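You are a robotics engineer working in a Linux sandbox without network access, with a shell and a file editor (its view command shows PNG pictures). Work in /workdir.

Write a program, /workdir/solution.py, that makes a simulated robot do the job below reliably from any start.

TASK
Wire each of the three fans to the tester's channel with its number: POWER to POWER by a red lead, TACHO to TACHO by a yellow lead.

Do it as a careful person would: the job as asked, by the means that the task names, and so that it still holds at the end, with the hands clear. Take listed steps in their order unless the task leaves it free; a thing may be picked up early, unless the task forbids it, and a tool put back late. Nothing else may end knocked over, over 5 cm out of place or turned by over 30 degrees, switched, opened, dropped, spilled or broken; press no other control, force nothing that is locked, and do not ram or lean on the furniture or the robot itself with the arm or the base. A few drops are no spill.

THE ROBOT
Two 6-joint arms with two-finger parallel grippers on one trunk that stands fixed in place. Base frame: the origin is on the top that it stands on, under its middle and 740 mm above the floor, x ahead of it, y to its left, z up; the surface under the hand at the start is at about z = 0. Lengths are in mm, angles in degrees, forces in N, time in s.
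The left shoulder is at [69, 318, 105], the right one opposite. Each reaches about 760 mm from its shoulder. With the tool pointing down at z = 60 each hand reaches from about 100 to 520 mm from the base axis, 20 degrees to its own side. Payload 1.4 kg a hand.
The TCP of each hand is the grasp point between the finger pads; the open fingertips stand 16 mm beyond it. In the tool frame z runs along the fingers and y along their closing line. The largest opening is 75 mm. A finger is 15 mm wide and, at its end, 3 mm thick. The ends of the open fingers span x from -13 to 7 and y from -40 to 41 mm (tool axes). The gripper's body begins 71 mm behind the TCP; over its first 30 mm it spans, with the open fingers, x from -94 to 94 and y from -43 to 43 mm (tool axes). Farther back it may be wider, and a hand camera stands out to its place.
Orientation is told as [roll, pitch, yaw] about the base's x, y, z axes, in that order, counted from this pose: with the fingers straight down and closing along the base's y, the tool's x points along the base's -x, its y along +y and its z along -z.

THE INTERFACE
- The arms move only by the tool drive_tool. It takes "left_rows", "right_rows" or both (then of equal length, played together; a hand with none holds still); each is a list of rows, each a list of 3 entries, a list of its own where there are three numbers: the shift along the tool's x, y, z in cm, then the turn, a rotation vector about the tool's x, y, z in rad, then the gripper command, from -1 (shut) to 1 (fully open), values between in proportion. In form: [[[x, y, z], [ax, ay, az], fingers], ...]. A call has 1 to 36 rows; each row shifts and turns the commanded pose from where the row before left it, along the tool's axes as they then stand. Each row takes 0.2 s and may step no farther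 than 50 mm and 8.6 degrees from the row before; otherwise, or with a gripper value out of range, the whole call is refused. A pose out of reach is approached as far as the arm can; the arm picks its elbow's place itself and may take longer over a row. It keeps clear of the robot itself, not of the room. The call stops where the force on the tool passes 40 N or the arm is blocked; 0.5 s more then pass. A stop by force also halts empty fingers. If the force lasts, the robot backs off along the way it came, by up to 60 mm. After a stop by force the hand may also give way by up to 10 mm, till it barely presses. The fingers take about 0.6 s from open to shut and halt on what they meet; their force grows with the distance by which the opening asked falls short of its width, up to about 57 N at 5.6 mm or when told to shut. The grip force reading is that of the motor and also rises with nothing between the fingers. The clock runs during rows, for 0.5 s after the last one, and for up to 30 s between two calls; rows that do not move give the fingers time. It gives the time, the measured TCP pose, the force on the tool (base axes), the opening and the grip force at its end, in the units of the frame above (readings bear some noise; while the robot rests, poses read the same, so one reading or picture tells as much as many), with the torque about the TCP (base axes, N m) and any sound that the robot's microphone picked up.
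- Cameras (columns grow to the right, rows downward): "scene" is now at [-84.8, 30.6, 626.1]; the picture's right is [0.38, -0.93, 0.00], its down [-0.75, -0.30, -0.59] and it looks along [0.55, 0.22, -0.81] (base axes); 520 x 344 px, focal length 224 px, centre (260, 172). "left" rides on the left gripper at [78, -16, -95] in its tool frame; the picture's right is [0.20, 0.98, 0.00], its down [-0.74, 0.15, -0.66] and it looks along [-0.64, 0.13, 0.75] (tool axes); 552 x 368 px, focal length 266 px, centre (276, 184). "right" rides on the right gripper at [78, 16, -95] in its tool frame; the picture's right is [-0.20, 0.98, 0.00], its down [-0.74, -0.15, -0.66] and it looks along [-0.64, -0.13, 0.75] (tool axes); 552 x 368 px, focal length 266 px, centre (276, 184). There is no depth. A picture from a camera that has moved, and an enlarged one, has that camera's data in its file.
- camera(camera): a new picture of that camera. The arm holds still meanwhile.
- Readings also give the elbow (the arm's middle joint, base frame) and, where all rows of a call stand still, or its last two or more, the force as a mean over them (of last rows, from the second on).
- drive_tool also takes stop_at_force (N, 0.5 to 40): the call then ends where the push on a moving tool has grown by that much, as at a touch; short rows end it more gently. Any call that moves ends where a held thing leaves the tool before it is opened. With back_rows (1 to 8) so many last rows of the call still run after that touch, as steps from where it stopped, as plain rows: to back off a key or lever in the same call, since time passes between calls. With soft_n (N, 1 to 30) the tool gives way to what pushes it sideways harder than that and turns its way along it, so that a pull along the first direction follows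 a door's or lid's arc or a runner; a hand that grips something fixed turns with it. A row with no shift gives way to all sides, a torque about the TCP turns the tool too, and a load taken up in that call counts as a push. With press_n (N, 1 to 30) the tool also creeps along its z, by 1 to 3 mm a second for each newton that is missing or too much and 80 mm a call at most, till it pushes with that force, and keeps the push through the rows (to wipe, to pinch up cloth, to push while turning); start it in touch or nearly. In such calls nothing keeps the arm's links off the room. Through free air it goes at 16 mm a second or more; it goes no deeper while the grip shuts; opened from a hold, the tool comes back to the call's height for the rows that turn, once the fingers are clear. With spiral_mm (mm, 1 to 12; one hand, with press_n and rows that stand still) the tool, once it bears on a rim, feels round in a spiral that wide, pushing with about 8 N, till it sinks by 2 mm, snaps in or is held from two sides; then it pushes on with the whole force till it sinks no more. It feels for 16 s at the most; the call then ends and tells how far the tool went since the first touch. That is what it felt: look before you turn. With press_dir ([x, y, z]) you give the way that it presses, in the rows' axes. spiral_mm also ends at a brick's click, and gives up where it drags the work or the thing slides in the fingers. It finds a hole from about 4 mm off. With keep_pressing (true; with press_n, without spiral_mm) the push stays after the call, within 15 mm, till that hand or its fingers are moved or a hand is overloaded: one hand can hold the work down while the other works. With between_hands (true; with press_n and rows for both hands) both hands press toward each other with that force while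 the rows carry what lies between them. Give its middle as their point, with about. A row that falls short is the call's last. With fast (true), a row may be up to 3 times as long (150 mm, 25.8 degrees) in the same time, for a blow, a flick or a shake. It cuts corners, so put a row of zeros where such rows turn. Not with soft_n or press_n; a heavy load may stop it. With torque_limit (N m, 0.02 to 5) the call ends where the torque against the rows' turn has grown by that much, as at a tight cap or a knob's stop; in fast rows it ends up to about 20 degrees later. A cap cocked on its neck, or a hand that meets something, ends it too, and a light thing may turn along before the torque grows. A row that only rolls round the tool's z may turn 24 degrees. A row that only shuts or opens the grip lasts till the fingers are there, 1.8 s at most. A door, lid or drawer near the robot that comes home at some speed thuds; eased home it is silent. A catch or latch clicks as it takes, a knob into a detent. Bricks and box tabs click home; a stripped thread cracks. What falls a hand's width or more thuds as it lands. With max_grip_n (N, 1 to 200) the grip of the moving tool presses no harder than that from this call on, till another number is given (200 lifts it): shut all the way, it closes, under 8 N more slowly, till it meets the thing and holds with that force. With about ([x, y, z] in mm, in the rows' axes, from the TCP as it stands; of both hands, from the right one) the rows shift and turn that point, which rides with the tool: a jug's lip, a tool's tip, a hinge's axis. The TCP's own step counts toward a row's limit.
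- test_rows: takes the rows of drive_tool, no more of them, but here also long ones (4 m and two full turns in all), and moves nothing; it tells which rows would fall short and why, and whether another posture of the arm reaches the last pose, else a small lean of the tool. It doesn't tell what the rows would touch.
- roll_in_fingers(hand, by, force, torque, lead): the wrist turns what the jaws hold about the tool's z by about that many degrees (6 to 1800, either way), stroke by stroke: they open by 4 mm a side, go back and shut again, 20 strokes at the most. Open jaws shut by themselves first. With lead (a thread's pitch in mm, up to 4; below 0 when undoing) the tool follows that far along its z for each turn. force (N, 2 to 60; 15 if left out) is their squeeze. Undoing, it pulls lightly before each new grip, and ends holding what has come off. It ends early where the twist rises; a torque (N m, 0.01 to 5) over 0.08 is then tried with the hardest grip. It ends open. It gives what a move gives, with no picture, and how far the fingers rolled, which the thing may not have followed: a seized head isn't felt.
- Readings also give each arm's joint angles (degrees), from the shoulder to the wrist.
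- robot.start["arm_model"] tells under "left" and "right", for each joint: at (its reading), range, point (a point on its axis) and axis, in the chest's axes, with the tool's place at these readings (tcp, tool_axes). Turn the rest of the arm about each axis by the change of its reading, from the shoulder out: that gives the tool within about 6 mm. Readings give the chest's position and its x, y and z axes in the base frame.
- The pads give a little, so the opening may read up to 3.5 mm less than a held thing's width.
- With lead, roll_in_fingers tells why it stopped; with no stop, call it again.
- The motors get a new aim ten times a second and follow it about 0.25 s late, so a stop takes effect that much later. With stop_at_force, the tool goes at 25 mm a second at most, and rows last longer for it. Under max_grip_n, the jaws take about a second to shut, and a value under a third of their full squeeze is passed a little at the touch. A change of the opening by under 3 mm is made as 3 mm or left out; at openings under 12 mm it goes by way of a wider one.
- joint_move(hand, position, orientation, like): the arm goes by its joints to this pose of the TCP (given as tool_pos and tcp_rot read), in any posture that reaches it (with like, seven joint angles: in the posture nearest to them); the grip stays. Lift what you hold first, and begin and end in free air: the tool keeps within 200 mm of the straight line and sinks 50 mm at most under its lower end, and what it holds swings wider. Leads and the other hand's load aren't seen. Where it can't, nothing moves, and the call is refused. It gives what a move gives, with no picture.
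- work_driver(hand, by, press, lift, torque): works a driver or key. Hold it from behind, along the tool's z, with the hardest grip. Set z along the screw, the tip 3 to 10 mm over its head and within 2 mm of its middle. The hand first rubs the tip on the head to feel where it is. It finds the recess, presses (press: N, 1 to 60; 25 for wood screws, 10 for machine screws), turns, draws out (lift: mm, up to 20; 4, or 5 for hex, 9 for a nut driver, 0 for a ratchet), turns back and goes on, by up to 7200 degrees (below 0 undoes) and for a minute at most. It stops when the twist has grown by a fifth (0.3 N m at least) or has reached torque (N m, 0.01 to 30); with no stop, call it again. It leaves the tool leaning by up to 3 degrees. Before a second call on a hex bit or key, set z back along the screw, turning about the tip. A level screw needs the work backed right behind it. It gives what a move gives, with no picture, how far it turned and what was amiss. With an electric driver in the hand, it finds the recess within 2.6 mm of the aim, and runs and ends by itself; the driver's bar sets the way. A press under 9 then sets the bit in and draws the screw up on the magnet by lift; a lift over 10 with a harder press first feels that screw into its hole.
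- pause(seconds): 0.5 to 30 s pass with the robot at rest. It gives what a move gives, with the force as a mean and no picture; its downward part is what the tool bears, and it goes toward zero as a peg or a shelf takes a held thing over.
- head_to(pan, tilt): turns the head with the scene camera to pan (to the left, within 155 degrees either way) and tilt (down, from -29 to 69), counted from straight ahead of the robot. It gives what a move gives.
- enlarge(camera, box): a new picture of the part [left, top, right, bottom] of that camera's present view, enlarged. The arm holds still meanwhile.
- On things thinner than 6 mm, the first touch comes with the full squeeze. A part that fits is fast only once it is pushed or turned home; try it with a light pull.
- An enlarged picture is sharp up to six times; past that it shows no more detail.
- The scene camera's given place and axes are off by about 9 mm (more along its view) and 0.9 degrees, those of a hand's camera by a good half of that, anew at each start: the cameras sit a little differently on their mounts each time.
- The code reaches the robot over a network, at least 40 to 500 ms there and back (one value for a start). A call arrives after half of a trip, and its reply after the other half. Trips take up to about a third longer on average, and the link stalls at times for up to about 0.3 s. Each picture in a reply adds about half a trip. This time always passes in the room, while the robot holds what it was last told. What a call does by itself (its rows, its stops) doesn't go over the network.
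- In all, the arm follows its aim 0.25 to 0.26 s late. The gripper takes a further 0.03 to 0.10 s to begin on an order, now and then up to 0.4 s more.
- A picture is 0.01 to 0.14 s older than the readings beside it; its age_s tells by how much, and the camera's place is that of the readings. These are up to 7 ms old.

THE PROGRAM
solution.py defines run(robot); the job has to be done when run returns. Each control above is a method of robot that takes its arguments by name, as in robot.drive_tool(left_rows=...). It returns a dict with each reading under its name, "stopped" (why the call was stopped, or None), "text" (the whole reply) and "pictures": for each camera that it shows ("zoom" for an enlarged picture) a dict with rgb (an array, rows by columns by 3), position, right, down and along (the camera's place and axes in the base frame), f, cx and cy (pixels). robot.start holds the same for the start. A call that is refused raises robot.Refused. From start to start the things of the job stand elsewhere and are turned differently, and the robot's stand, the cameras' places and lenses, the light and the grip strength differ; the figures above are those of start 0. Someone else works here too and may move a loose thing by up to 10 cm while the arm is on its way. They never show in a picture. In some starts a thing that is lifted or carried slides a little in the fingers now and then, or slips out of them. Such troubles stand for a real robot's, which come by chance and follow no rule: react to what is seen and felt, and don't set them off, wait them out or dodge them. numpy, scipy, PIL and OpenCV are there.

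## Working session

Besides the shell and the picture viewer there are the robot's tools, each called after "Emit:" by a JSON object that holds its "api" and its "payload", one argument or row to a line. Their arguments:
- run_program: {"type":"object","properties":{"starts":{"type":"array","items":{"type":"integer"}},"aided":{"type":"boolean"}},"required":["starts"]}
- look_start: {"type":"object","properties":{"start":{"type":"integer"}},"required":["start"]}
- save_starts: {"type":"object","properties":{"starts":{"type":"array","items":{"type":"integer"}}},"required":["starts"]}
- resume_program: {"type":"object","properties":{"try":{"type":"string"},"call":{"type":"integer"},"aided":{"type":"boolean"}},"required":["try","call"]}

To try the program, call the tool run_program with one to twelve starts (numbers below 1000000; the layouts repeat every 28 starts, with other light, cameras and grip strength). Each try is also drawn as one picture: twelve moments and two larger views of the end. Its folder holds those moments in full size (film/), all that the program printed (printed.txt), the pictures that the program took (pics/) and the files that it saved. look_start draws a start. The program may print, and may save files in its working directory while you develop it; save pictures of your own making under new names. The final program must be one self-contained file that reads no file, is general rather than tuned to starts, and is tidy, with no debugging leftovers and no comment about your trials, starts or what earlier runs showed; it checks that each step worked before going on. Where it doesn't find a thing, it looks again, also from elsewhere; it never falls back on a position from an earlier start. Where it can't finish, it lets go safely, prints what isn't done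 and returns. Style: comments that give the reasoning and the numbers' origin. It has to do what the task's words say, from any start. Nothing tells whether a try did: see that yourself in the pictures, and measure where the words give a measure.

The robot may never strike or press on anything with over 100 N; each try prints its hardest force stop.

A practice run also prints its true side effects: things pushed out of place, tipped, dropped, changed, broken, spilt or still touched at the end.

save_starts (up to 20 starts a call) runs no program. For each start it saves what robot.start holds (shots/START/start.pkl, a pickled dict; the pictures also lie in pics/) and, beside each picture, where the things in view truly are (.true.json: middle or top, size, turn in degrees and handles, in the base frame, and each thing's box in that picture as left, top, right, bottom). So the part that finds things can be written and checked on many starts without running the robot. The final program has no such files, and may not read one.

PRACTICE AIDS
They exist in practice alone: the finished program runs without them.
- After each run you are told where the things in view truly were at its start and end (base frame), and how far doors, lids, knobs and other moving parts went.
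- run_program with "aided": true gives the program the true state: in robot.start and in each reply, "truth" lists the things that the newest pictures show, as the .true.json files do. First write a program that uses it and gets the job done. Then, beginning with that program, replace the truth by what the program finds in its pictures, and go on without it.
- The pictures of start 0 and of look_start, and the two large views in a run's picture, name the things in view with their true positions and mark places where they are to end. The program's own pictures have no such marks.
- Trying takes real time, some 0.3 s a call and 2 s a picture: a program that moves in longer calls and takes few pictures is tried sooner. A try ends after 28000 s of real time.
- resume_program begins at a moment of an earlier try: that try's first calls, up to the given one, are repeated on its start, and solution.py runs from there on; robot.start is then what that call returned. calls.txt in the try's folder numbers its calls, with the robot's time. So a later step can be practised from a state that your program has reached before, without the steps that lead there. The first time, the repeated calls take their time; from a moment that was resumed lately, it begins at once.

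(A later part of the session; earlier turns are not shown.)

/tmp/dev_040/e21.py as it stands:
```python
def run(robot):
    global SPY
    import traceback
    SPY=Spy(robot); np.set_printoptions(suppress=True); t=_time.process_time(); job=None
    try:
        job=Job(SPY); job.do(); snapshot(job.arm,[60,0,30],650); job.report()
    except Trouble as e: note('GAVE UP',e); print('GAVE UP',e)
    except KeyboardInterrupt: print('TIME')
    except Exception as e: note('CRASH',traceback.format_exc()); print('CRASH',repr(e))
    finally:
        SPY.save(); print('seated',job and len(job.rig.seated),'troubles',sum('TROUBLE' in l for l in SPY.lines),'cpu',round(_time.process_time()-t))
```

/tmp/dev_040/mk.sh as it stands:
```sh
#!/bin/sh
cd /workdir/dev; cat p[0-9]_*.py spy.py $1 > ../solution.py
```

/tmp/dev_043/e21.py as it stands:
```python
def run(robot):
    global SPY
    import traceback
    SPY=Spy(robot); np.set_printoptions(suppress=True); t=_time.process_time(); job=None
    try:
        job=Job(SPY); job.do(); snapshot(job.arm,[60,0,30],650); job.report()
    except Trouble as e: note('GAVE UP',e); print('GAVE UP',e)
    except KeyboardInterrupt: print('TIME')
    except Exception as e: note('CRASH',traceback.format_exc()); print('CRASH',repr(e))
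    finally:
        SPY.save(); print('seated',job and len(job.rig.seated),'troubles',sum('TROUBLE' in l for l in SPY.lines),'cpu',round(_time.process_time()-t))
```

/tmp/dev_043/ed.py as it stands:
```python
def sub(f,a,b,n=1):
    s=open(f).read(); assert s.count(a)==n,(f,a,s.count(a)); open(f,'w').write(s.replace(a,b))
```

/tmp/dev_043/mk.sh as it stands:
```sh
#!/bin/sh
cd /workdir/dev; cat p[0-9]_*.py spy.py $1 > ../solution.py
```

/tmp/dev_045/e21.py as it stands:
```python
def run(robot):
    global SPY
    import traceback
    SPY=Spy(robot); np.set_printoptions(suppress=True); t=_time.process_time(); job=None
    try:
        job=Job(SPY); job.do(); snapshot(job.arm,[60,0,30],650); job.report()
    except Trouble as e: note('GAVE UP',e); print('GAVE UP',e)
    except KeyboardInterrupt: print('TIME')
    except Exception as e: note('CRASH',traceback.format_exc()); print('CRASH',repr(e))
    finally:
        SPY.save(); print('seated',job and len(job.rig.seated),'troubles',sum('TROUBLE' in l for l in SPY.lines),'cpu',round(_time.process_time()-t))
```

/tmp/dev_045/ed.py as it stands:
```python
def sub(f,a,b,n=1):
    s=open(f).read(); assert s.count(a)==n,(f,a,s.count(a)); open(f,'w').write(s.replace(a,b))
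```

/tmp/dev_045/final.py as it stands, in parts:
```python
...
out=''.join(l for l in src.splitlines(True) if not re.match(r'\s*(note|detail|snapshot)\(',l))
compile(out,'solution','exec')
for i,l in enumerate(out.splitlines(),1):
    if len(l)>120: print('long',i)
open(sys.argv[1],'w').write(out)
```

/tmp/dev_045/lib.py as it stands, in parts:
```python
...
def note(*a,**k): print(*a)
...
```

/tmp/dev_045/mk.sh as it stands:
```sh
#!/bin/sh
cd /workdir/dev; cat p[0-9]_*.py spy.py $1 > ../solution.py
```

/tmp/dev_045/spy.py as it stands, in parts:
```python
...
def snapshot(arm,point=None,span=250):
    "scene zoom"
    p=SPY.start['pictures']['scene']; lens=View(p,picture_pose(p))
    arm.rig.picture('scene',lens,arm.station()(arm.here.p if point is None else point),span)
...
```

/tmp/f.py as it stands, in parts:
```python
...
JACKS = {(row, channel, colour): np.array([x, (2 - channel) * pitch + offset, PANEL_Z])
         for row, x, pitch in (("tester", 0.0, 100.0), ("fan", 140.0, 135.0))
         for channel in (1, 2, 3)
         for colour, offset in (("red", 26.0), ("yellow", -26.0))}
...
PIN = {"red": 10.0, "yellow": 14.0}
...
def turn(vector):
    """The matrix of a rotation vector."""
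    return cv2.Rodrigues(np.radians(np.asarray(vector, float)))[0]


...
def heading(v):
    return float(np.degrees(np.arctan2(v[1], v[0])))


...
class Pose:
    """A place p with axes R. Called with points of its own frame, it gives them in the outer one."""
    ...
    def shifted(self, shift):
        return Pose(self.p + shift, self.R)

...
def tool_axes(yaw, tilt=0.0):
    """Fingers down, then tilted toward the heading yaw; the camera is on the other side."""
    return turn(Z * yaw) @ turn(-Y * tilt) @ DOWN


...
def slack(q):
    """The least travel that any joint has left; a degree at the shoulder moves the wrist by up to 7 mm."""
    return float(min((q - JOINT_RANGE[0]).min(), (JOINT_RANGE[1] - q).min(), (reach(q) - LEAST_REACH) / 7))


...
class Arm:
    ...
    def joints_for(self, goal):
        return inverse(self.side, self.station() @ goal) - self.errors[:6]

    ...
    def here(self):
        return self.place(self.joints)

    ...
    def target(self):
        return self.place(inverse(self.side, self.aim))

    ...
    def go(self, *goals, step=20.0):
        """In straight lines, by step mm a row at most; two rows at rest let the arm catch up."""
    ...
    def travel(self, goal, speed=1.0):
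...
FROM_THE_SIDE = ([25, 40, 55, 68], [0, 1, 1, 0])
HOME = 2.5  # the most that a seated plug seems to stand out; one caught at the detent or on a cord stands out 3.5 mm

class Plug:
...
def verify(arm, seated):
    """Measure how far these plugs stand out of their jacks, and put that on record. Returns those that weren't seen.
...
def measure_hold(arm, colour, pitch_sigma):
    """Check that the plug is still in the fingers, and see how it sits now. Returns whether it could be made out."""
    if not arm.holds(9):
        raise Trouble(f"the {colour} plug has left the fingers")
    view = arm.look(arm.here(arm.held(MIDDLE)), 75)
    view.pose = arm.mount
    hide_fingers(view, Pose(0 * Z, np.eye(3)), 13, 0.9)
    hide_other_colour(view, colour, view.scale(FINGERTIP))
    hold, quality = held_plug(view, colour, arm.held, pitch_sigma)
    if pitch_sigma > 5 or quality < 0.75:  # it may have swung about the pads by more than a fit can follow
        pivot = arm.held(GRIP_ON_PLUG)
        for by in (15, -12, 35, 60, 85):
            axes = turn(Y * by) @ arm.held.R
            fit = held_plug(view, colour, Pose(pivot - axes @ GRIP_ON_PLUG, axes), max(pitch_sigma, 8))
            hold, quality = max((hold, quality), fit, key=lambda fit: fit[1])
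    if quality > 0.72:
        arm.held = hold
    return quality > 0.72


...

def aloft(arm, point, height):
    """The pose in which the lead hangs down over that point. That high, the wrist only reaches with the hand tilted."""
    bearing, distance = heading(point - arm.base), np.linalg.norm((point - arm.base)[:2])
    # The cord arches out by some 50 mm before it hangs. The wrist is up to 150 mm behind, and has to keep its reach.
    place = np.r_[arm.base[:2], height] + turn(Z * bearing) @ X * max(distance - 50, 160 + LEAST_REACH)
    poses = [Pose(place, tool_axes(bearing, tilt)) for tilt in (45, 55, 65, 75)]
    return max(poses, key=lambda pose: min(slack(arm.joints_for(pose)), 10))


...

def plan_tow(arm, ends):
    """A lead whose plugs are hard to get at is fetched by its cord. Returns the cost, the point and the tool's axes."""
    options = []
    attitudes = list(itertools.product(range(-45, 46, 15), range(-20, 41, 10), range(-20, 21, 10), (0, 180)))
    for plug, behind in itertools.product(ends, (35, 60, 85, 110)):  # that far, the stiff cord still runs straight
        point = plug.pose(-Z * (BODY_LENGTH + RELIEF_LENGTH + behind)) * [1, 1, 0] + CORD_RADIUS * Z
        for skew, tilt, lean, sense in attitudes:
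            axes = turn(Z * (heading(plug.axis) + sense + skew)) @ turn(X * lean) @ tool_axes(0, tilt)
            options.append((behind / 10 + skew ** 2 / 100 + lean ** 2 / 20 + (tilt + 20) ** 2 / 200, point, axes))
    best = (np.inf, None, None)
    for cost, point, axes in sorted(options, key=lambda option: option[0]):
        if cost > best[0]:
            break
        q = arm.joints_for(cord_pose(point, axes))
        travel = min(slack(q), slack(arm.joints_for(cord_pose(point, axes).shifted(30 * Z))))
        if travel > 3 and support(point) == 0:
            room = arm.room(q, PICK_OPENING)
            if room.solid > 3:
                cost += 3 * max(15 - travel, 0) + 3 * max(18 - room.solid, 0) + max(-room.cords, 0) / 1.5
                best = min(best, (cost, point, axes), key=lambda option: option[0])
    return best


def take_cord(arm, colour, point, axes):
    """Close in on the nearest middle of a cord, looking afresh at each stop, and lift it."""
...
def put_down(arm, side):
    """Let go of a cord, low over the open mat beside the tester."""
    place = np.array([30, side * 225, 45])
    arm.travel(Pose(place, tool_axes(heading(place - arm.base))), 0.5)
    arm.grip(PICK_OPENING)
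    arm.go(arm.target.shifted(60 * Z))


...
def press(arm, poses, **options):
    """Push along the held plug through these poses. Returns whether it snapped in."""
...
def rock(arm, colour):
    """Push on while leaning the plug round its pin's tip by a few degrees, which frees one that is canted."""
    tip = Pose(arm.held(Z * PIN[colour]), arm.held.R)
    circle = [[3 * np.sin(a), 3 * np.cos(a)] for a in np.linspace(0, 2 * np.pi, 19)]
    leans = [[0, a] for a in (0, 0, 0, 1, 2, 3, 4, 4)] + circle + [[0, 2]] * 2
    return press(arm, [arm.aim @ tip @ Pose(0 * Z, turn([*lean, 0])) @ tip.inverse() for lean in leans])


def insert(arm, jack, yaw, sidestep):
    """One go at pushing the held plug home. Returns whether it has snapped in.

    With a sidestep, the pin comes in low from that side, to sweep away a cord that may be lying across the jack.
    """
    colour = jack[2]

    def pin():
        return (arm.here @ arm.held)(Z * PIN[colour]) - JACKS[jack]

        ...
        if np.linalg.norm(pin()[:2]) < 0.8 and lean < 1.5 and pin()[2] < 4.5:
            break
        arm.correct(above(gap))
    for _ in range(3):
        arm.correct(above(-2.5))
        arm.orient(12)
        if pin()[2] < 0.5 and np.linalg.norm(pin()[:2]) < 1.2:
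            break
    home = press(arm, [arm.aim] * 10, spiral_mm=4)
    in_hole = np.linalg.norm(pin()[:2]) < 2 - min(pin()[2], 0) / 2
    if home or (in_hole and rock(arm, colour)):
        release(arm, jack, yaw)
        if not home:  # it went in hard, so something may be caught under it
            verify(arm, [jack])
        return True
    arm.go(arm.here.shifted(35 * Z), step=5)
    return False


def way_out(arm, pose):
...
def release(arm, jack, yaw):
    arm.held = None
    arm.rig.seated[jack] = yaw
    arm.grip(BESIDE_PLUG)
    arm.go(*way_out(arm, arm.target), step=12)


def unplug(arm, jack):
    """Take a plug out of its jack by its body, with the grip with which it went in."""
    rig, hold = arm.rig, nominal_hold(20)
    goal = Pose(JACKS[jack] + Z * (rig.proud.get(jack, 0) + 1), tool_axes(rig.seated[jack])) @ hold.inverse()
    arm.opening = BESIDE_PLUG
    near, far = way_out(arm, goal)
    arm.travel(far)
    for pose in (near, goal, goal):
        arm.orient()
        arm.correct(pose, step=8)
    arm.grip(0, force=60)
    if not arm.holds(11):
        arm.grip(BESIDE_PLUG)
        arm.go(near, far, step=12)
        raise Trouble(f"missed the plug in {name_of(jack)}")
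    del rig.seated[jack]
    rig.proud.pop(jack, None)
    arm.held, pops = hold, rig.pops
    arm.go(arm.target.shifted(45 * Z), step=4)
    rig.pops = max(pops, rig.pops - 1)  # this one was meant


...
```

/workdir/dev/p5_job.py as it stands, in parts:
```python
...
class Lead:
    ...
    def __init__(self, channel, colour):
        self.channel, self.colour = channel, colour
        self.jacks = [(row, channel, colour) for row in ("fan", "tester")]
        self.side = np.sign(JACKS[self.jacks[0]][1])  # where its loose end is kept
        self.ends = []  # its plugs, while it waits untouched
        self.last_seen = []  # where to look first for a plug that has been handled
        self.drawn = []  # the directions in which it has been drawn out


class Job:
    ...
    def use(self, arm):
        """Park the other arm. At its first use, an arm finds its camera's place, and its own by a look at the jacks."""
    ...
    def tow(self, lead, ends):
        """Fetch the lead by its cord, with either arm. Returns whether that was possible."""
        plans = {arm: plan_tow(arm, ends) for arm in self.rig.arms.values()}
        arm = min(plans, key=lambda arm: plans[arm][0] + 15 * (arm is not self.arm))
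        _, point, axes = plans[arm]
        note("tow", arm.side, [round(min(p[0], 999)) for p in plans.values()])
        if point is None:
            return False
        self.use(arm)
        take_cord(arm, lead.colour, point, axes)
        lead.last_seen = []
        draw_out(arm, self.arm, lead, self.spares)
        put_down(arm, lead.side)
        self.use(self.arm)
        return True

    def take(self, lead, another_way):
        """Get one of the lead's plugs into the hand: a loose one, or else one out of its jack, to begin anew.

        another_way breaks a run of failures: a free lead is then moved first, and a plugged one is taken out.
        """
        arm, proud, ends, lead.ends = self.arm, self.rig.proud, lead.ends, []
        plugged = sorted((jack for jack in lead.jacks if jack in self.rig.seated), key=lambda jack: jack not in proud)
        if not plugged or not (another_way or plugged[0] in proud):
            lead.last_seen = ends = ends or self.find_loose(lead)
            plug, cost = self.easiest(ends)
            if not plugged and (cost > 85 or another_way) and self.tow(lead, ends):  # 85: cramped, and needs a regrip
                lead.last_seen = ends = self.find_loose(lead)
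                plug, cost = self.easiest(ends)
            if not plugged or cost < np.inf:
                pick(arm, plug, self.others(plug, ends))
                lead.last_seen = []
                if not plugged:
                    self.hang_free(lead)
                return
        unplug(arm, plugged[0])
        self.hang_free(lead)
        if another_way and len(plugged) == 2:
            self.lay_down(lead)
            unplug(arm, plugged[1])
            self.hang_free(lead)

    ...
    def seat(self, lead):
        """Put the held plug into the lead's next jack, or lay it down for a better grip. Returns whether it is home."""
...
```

```bash
cd /workdir/dev; PYTHONPATH=. python3 - <<'EOF'
from ed import sub
sub('p3_look.py','HOME = 2.5  # the most that a seated plug seems to stand out; one caught at the detent or on a cord stands out 3.5 mm',
 'HOME = 1.8  # half of the 3.5 mm by which a plug stands out that is caught at the detent, or sits on a cord')
sub('p4_skills.py','''    """Let go of a cord, low over the open mat beside the tester."""
    place = np.array([30, side * 225, 45])
    arm.travel(Pose(place, tool_axes(heading(place - arm.base))), 0.5)
''','''    """Let go of a cord, low over the open mat. Its plugs land up to 100 mm away, and should stay out of the lane."""
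    place = np.array([10, side * 255, 45])
    arm.travel(reaching(arm, place, (0, 15, 30)), 0.5)
''')
sub('p4_skills.py','''def aloft(arm, point, height):
''','''def reaching(arm, place, tilts):
    """The hand at that place, facing away from its base, with the first of the tilts that leaves the joints free."""
    poses = [Pose(place, tool_axes(heading(place - arm.base), tilt)) for tilt in tilts]
    return max(poses, key=lambda pose: min(slack(arm.joints_for(pose)), 10))


def aloft(arm, point, height):
''')
sub('p4_skills.py','''    poses = [Pose(place, tool_axes(bearing, tilt)) for tilt in (45, 55, 65, 75)]
    return max(poses, key=lambda pose: min(slack(arm.joints_for(pose)), 10))
''','''    return reaching(arm, place, (45, 55, 65, 75))
''')
sub('p4_skills.py','''def plan_tow(arm, ends):
''','''def plan_tow(arm, ends, tried):
''')
sub('p4_skills.py','''        for skew, tilt, lean, sense in attitudes:
            axes = turn(Z * (heading(plug.axis) + sense + skew)) @ turn(X * lean) @ tool_axes(0, tilt)
            options.append((behind / 10 + skew ** 2 / 100 + lean ** 2 / 20 + (tilt + 20) ** 2 / 200, point, axes))
''','''        doubt = behind / 10 + 10 * sum(np.linalg.norm(point - before) < 12 for before in tried)
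        for skew, tilt, lean, sense in attitudes:
            axes = turn(Z * (heading(plug.axis) + sense + skew)) @ turn(X * lean) @ tool_axes(0, tilt)
            options.append((doubt + skew ** 2 / 100 + lean ** 2 / 20 + (tilt + 20) ** 2 / 200, point, axes))
''')
sub('p5_job.py','''        self.drawn = []  # the directions in which it has been drawn out
''','''        self.drawn = []  # the directions in which it has been drawn out
        self.towed = []  # the places where its cord has been reached for
''')
sub('p5_job.py','plans = {arm: plan_tow(arm, ends) for arm','plans = {arm: plan_tow(arm, ends, lead.towed) for arm')
sub('p5_job.py','''        self.use(arm)
        take_cord(''','''        lead.towed.append(point)
        self.use(arm)
        take_cord(''')
sub('p5_job.py','''        another_way breaks a run of failures: a free lead is then moved first, and a plugged one is taken out.
''','''        another_way breaks a run of failures: a free lead is then towed though it needn't be, or picked up though it
        had better be towed; a plugged one is taken out.
''')
sub('p5_job.py','''            if not plugged and (cost > 85 or another_way) and self.tow(lead, ends):  # 85: cramped, and needs a regrip
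''','''            awkward = cost > 85  # cramped, and in need of a regrip
            if not plugged and (awkward != another_way or cost == np.inf) and self.tow(lead, ends):
''')
sub('p4_skills.py','''    """Push on while leaning the plug round its pin's tip by a few degrees, which frees one that is canted."""
''','''    """Push on while leaning the plug round its pin's tip by a few degrees, which frees one that is canted."""
''')
sub('p4_skills.py','''    home = press(arm, [arm.aim] * 10, spiral_mm=4)
    note(pin().round(1), home, start="")
    in_hole = np.linalg.norm(pin()[:2]) < 2 - min(pin()[2], 0) / 2
    if home or (in_hole and rock(arm, colour)):
        release(arm, jack, yaw)
        if not home:  # it went in hard, so something may be caught under it
            verify(arm, [jack])
        return True
    arm.go(arm.here.shifted(35 * Z), step=5)
    return False
''','''    at_once = press(arm, [arm.aim] * 10, spiral_mm=4)
    note(pin().round(1), at_once, start="")
    # The yellow plug's long pin may cant and catch at the detent. If the short red one stalls, a cord is in the way.
    caught = colour == "yellow" and np.linalg.norm(pin()[:2]) < 2 - min(pin()[2], 0) / 2
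    snapped = at_once or (caught and rock(arm, colour))
    if snapped and pin()[2] + PIN[colour] < HOME:  # it may also snap with a cord pinched under it
        release(arm, jack, yaw)
        if not at_once:  # the hard push may have slid it in the fingers, which would make it seem deeper than it is
            verify(arm, [jack])
        return True
    note("not home", snapped, pin().round(1))
    pull_out(arm)
    return False


def pull_out(arm):
    pops = arm.rig.pops
    arm.go(arm.here.shifted(40 * Z), step=4)
    arm.rig.pops = max(pops, arm.rig.pops - 1)  # the held plug's own pop is no news
''')
sub('p4_skills.py','''    arm.held, pops = hold, rig.pops
    arm.go(arm.target.shifted(45 * Z), step=4)
    rig.pops = max(pops, rig.pops - 1)  # this one was meant
''','''    arm.held = hold
    pull_out(arm)
''')
sub('p4_skills.py','''    """One go at pushing the held plug home. Returns whether it has snapped in.''','''    """One go at pushing the held plug home. Returns whether it has gone in and been let go.''')
EOF
python3 final.py /tmp/f.py; python3 names.py /tmp/f.py
cat > /tmp/body.py <<'EOF'
lead=[l for l in job.leads if l.channel==CH and l.colour==COL][0]
arm.held=HELD or arm.held
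note('seat',job.seat(lead))
snapshot(arm,JACKS[lead.jacks[0]],200)
EOF
sed 's/CH/3/; s/COL/"yellow"/; s/HELD/Pose([-3,0,24],turn(Y*25))/' /tmp/body.py > /tmp/b86.py; python3 mkres.py 46 86 626 left /tmp/b86.py; tail -22 e_res.py | cut -c1-200; sed -n 625,629p ../runs/046_start86/calls.txt | cut -c1-150; W=200 ../n.sh 46 86 624 628
```

```text
undefined set()
unused ['run']

def run(robot):
    global SPY
    import traceback
    SPY=Spy(robot); np.set_printoptions(suppress=True)
    job=Job(SPY); rig=job.rig; arm=job.arm=job.active=rig.arms['left']
    P=lambda p,R:Pose(p,np.array(R))
    rig.station=P([280.3477002706409, 195.14718055231958, 0.0],[[0.9999999048576215, -0.0004362164004048638, 0.0], [0.0004362164004048638, 0.9999999048576215, 0.0], [0.0, 0.0, 1.0]]); arm.errors=np.r_
    arm.mount=arm.lens.pose=P([81.26989185485303, -20.982906098108828, -100.2343136128904],[[0.2037167888586699, -0.737344971157819, -0.6440666607156338], [0.9790295939620668, 0.15294044076109012, 0.1
    arm.held=P([-1.0, 0.0, 29.0],[[0.9063077870366499, 0.0, 0.42261826174069944], [0.0, 1.0, 0.0], [-0.42261826174069944, 0.0, 0.9063077870366499]]); arm.opening=0 if arm.held else arm.reading('width'
    arm.sightings=[(arm.joints,arm.here)]
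    try:
        lead=[l for l in job.leads if l.channel==3 and l.colour=="yellow"][0]
        arm.held=Pose([-3,0,24],turn(Y*25)) or arm.held
        note('seat',job.seat(lead))
        snapshot(arm,JACKS[lead.jacks[0]],200)
        

    except Exception as e: print(traceback.format_exc())
    finally:
        SPY.save(); print('\n'.join(l[:170] for l in SPY.lines if l[0]=='*'))
625 1296.2 s drive_tool
626 1296.4 s enlarge
627 1297.7 s drive_tool
628 1301.5 s drive_tool
629 1301.7 s camera
[624] drive l t1292.1 [  31. -141.   52.] yaw -1 tilt -7 F[1.3, -0.1, 1.1] w13.0 {'max_grip_n': 60}  
[625] drive l t1296.2 [  51. -141.   94.] yaw -0 tilt 19 F[1.0, -1.2, 0.0] w13.0   
[626] hold [-2.7 -0.2 24.1] 25 0.93
*[626] push y -140.0 p0 69 tilt -7 [2. 4. 0.] [14. -1. -4.] -> [-3. -0. 24.] 25
[627] drive l t1297.7 [  51. -141.   94.] yaw -0 tilt 19 F[1.8, -0.3, -0.5] w13.0 {'max_grip_n': 60}  
[628] drive l t1301.5 [ 125. -168.  109.] yaw 29 tilt 24 F[-2.5, 1.7, -0.9] w13.0   
```

```bash
cd /workdir/dev; PYTHONPATH=. python3 - <<'EOF'
from ed import sub
sub('p4_skills.py','arm.go(arm.here.shifted(40 * Z), step=4)','arm.go(arm.target.shifted(45 * Z), step=4)')
EOF
python3 mkres.py 46 86 626 left /tmp/b86.py
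```

```text
(no output)
```

Emit:
{"api": "resume_program", "payload": {
  "try": "046_start86",
  "call": 626
}}

```text
start 86: the program ran to its end; ended at 1330 s after 22 calls; force stops 0; side effects: ri yellow2 b is still touched; ri yellow2 is still touched; picture: runs/047_start86/film.png
truly, at the start (base frame, mm): red test lead middle [278.0, 516.0, 3.0]; red plug middle [242.0, 419.0, 7.0], turned -87.0 degrees; red plug middle [290.0, 413.0, 7.0], turned -86.0 degrees; red test lead middle [418.0, -211.0, 3.0]; red plug middle [376.0, -117.0, 7.0], turned -75.0 degrees; red plug middle [424.0, -108.0, 7.0], turned -62.0 degrees; red test lead middle [491.0, 561.0, 3.0]; red plug middle [435.0, 474.0, 7.0], turned -99.0 degrees; red plug middle [480.0, 458.0, 7.0], turned -98.0 degrees; yellow test lead middle [235.0, -179.0, 3.0]; yellow plug middle [201.0, -79.0, 7.0], turned -82.0 degrees; yellow plug middle [248.0, -74.0, 7.0], turned -90.0 degrees; yellow test lead middle [327.0, 603.0, 3.0]; yellow plug middle [340.0, 498.0, 7.0], turned -64.0 degrees; yellow plug middle [385.0, 514.0, 7.0], turned -79.0 degrees; yellow test lead middle [597.0, -138.0, 3.0]
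truly, at the end (base frame, mm): red test lead middle [369.0, 243.0, 70.0]; red plug middle [417.0, 221.0, 60.0], turned 151.0 degrees; red plug middle [277.0, 221.0, 59.0], turned 0.0 degrees; red test lead middle [360.0, 47.0, 80.0]; red plug middle [277.0, 120.0, 61.0], turned 0.0 degrees; red plug middle [417.0, 85.0, 60.0], turned 25.0 degrees; red test lead middle [377.0, 351.0, 77.0]; red plug middle [418.0, 356.0, 60.0], turned 151.0 degrees; yellow test lead middle [373.0, 144.0, 78.0]; yellow plug middle [417.0, 169.0, 57.0], turned 29.0 degrees; yellow plug middle [277.0, 169.0, 57.0], turned 180.0 degrees; yellow test lead middle [374.0, 309.0, 74.0]; yellow plug middle [417.0, 304.0, 57.0], turned 150.0 degrees; yellow plug middle [277.0, 269.0, 57.0], turned 1.0 degrees; yellow test lead middle [387.0, 93.0, 83.0]; yellow plug middle [346.0, 31.0, 15.0], turned 120.0 degrees
Traceback (most recent call last):
  File "solution.py", line 2157, in run
    note('seat',job.seat(lead))
                ~~~~~~~~^^^^^^
  File "solution.py", line 2009, in seat
    if insert(arm, jack, yaw, sidestep * lead.side):
       ~~~~~~^^^^^^^^^^^^^^^^^^^^^^^^^^^^^^^^^^^^^^
  File "solution.py", line 2133, in insert
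    if not ok or jack[0]=='tester': snapshot(arm,[60,JACKS[jack][1]*.7,30],650)
                                    ~~~~~~~~^^^^^^^^^^^^^^^^^^^^^^^^^^^^^^^^^^^
  File "solution.py", line 2128, in snapshot
    p=SPY.start['pictures']['scene']; lens=View(p,picture_pose(p))
      ~~~~~~~~~~~~~~~~~~~~~^^^^^^^^^
KeyError: 'scene'

*[18] insert ('fan', 3, 'yellow') yaw 30 tip [ 0.3 -0.2  0.1] 0.3 0 -> [ -0.3  -0.  -10.1] False
*[18] rocking
*[20] drive l t1324.7 [ 129. -165.   67.] yaw 28 tilt 28 F[-1.2, 1.7, -0.1] w13.0 {'stop_at_force': 0.5} stopped in row 2 (left hand): the force on the tool changed by as
*[21] not home False [  1.7   0.4 -11.2]
```

```bash
cd /workdir/dev; PYTHONPATH=. python3 - <<'EOF'
from ed import sub
sub('spy.py',"""    p=SPY.start['pictures']['scene']; lens""","""    if 'scene' not in SPY.start.setdefault('pictures',{}): SPY.start['pictures']['scene']=SPY.camera(camera='scene')['pictures']['scene']
    p=SPY.start['pictures']['scene']; lens""")
EOF
python3 mkres.py 46 86 626 left /tmp/b86.py
```

```text
(no output)
```

Emit:
{"api": "resume_program", "payload": {
  "try": "046_start86",
  "call": 626
}}

```text
start 86: the program ran to its end; ended at 1365 s after 55 calls; force stops 0; side effects: none; picture: runs/048_start86/film.png
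truly, at the start (base frame, mm): red test lead middle [278.0, 516.0, 3.0]; red plug middle [242.0, 419.0, 7.0], turned -87.0 degrees; red plug middle [290.0, 413.0, 7.0], turned -86.0 degrees; red test lead middle [418.0, -211.0, 3.0]; red plug middle [376.0, -117.0, 7.0], turned -75.0 degrees; red plug middle [424.0, -108.0, 7.0], turned -62.0 degrees; red test lead middle [491.0, 561.0, 3.0]; red plug middle [435.0, 474.0, 7.0], turned -99.0 degrees; red plug middle [480.0, 458.0, 7.0], turned -98.0 degrees; yellow test lead middle [235.0, -179.0, 3.0]; yellow plug middle [201.0, -79.0, 7.0], turned -82.0 degrees; yellow plug middle [248.0, -74.0, 7.0], turned -90.0 degrees; yellow test lead middle [327.0, 603.0, 3.0]; yellow plug middle [340.0, 498.0, 7.0], turned -64.0 degrees; yellow plug middle [385.0, 514.0, 7.0], turned -79.0 degrees; yellow test lead middle [597.0, -138.0, 3.0]
truly, at the end (base frame, mm): red test lead middle [369.0, 243.0, 70.0]; red plug middle [417.0, 221.0, 60.0], turned 151.0 degrees; red plug middle [277.0, 221.0, 59.0], turned 0.0 degrees; red test lead middle [354.0, 53.0, 67.0]; red plug middle [277.0, 120.0, 61.0], turned 0.0 degrees; red plug middle [417.0, 85.0, 60.0], turned 25.0 degrees; yellow test lead middle [373.0, 144.0, 78.0]; yellow plug middle [417.0, 169.0, 57.0], turned 29.0 degrees; yellow plug middle [277.0, 169.0, 57.0], turned 180.0 degrees; yellow test lead middle [374.0, 309.0, 74.0]; yellow plug middle [417.0, 304.0, 57.0], turned 150.0 degrees; yellow plug middle [277.0, 269.0, 57.0], turned 1.0 degrees; yellow test lead middle [391.0, 89.0, 80.0]; yellow plug middle [348.0, 31.0, 15.0], turned 136.0 degrees; yellow plug middle [417.0, 34.0, 58.0], turned -79.0 degrees; blue run-in bench bin middle [711.0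, -221.0, 50.0], turned -94.0 degrees
*[24] insert ('fan', 3, 'yellow') yaw 30 tip [-1.2 -0.8 -2.3] 0.3 0 -> [ -0.6  -0.3 -10.4] False
*[24] rocking
*[26] drive l t1330.1 [ 129. -166.   67.] yaw 27 tilt 28 F[-2.0, 1.3, -0.2] w13.0 {'stop_at_force': 0.5} stopped in row 2 (left hand): the force on the tool changed by as
*[27] not home False [  2.2   0.7 -11.6]
*[52] insert ('fan', 3, 'yellow') yaw 10 tip [-0.6  0.4 -0.4] 0.3 0 -> [ -0.5  -0.  -12.9] True
*[54] seat True
```

```bash
cd /workdir/dev; ./mk.sh e21.py; cp -r /workdir/dev /tmp/dev_049
```

```text
(no output)
```

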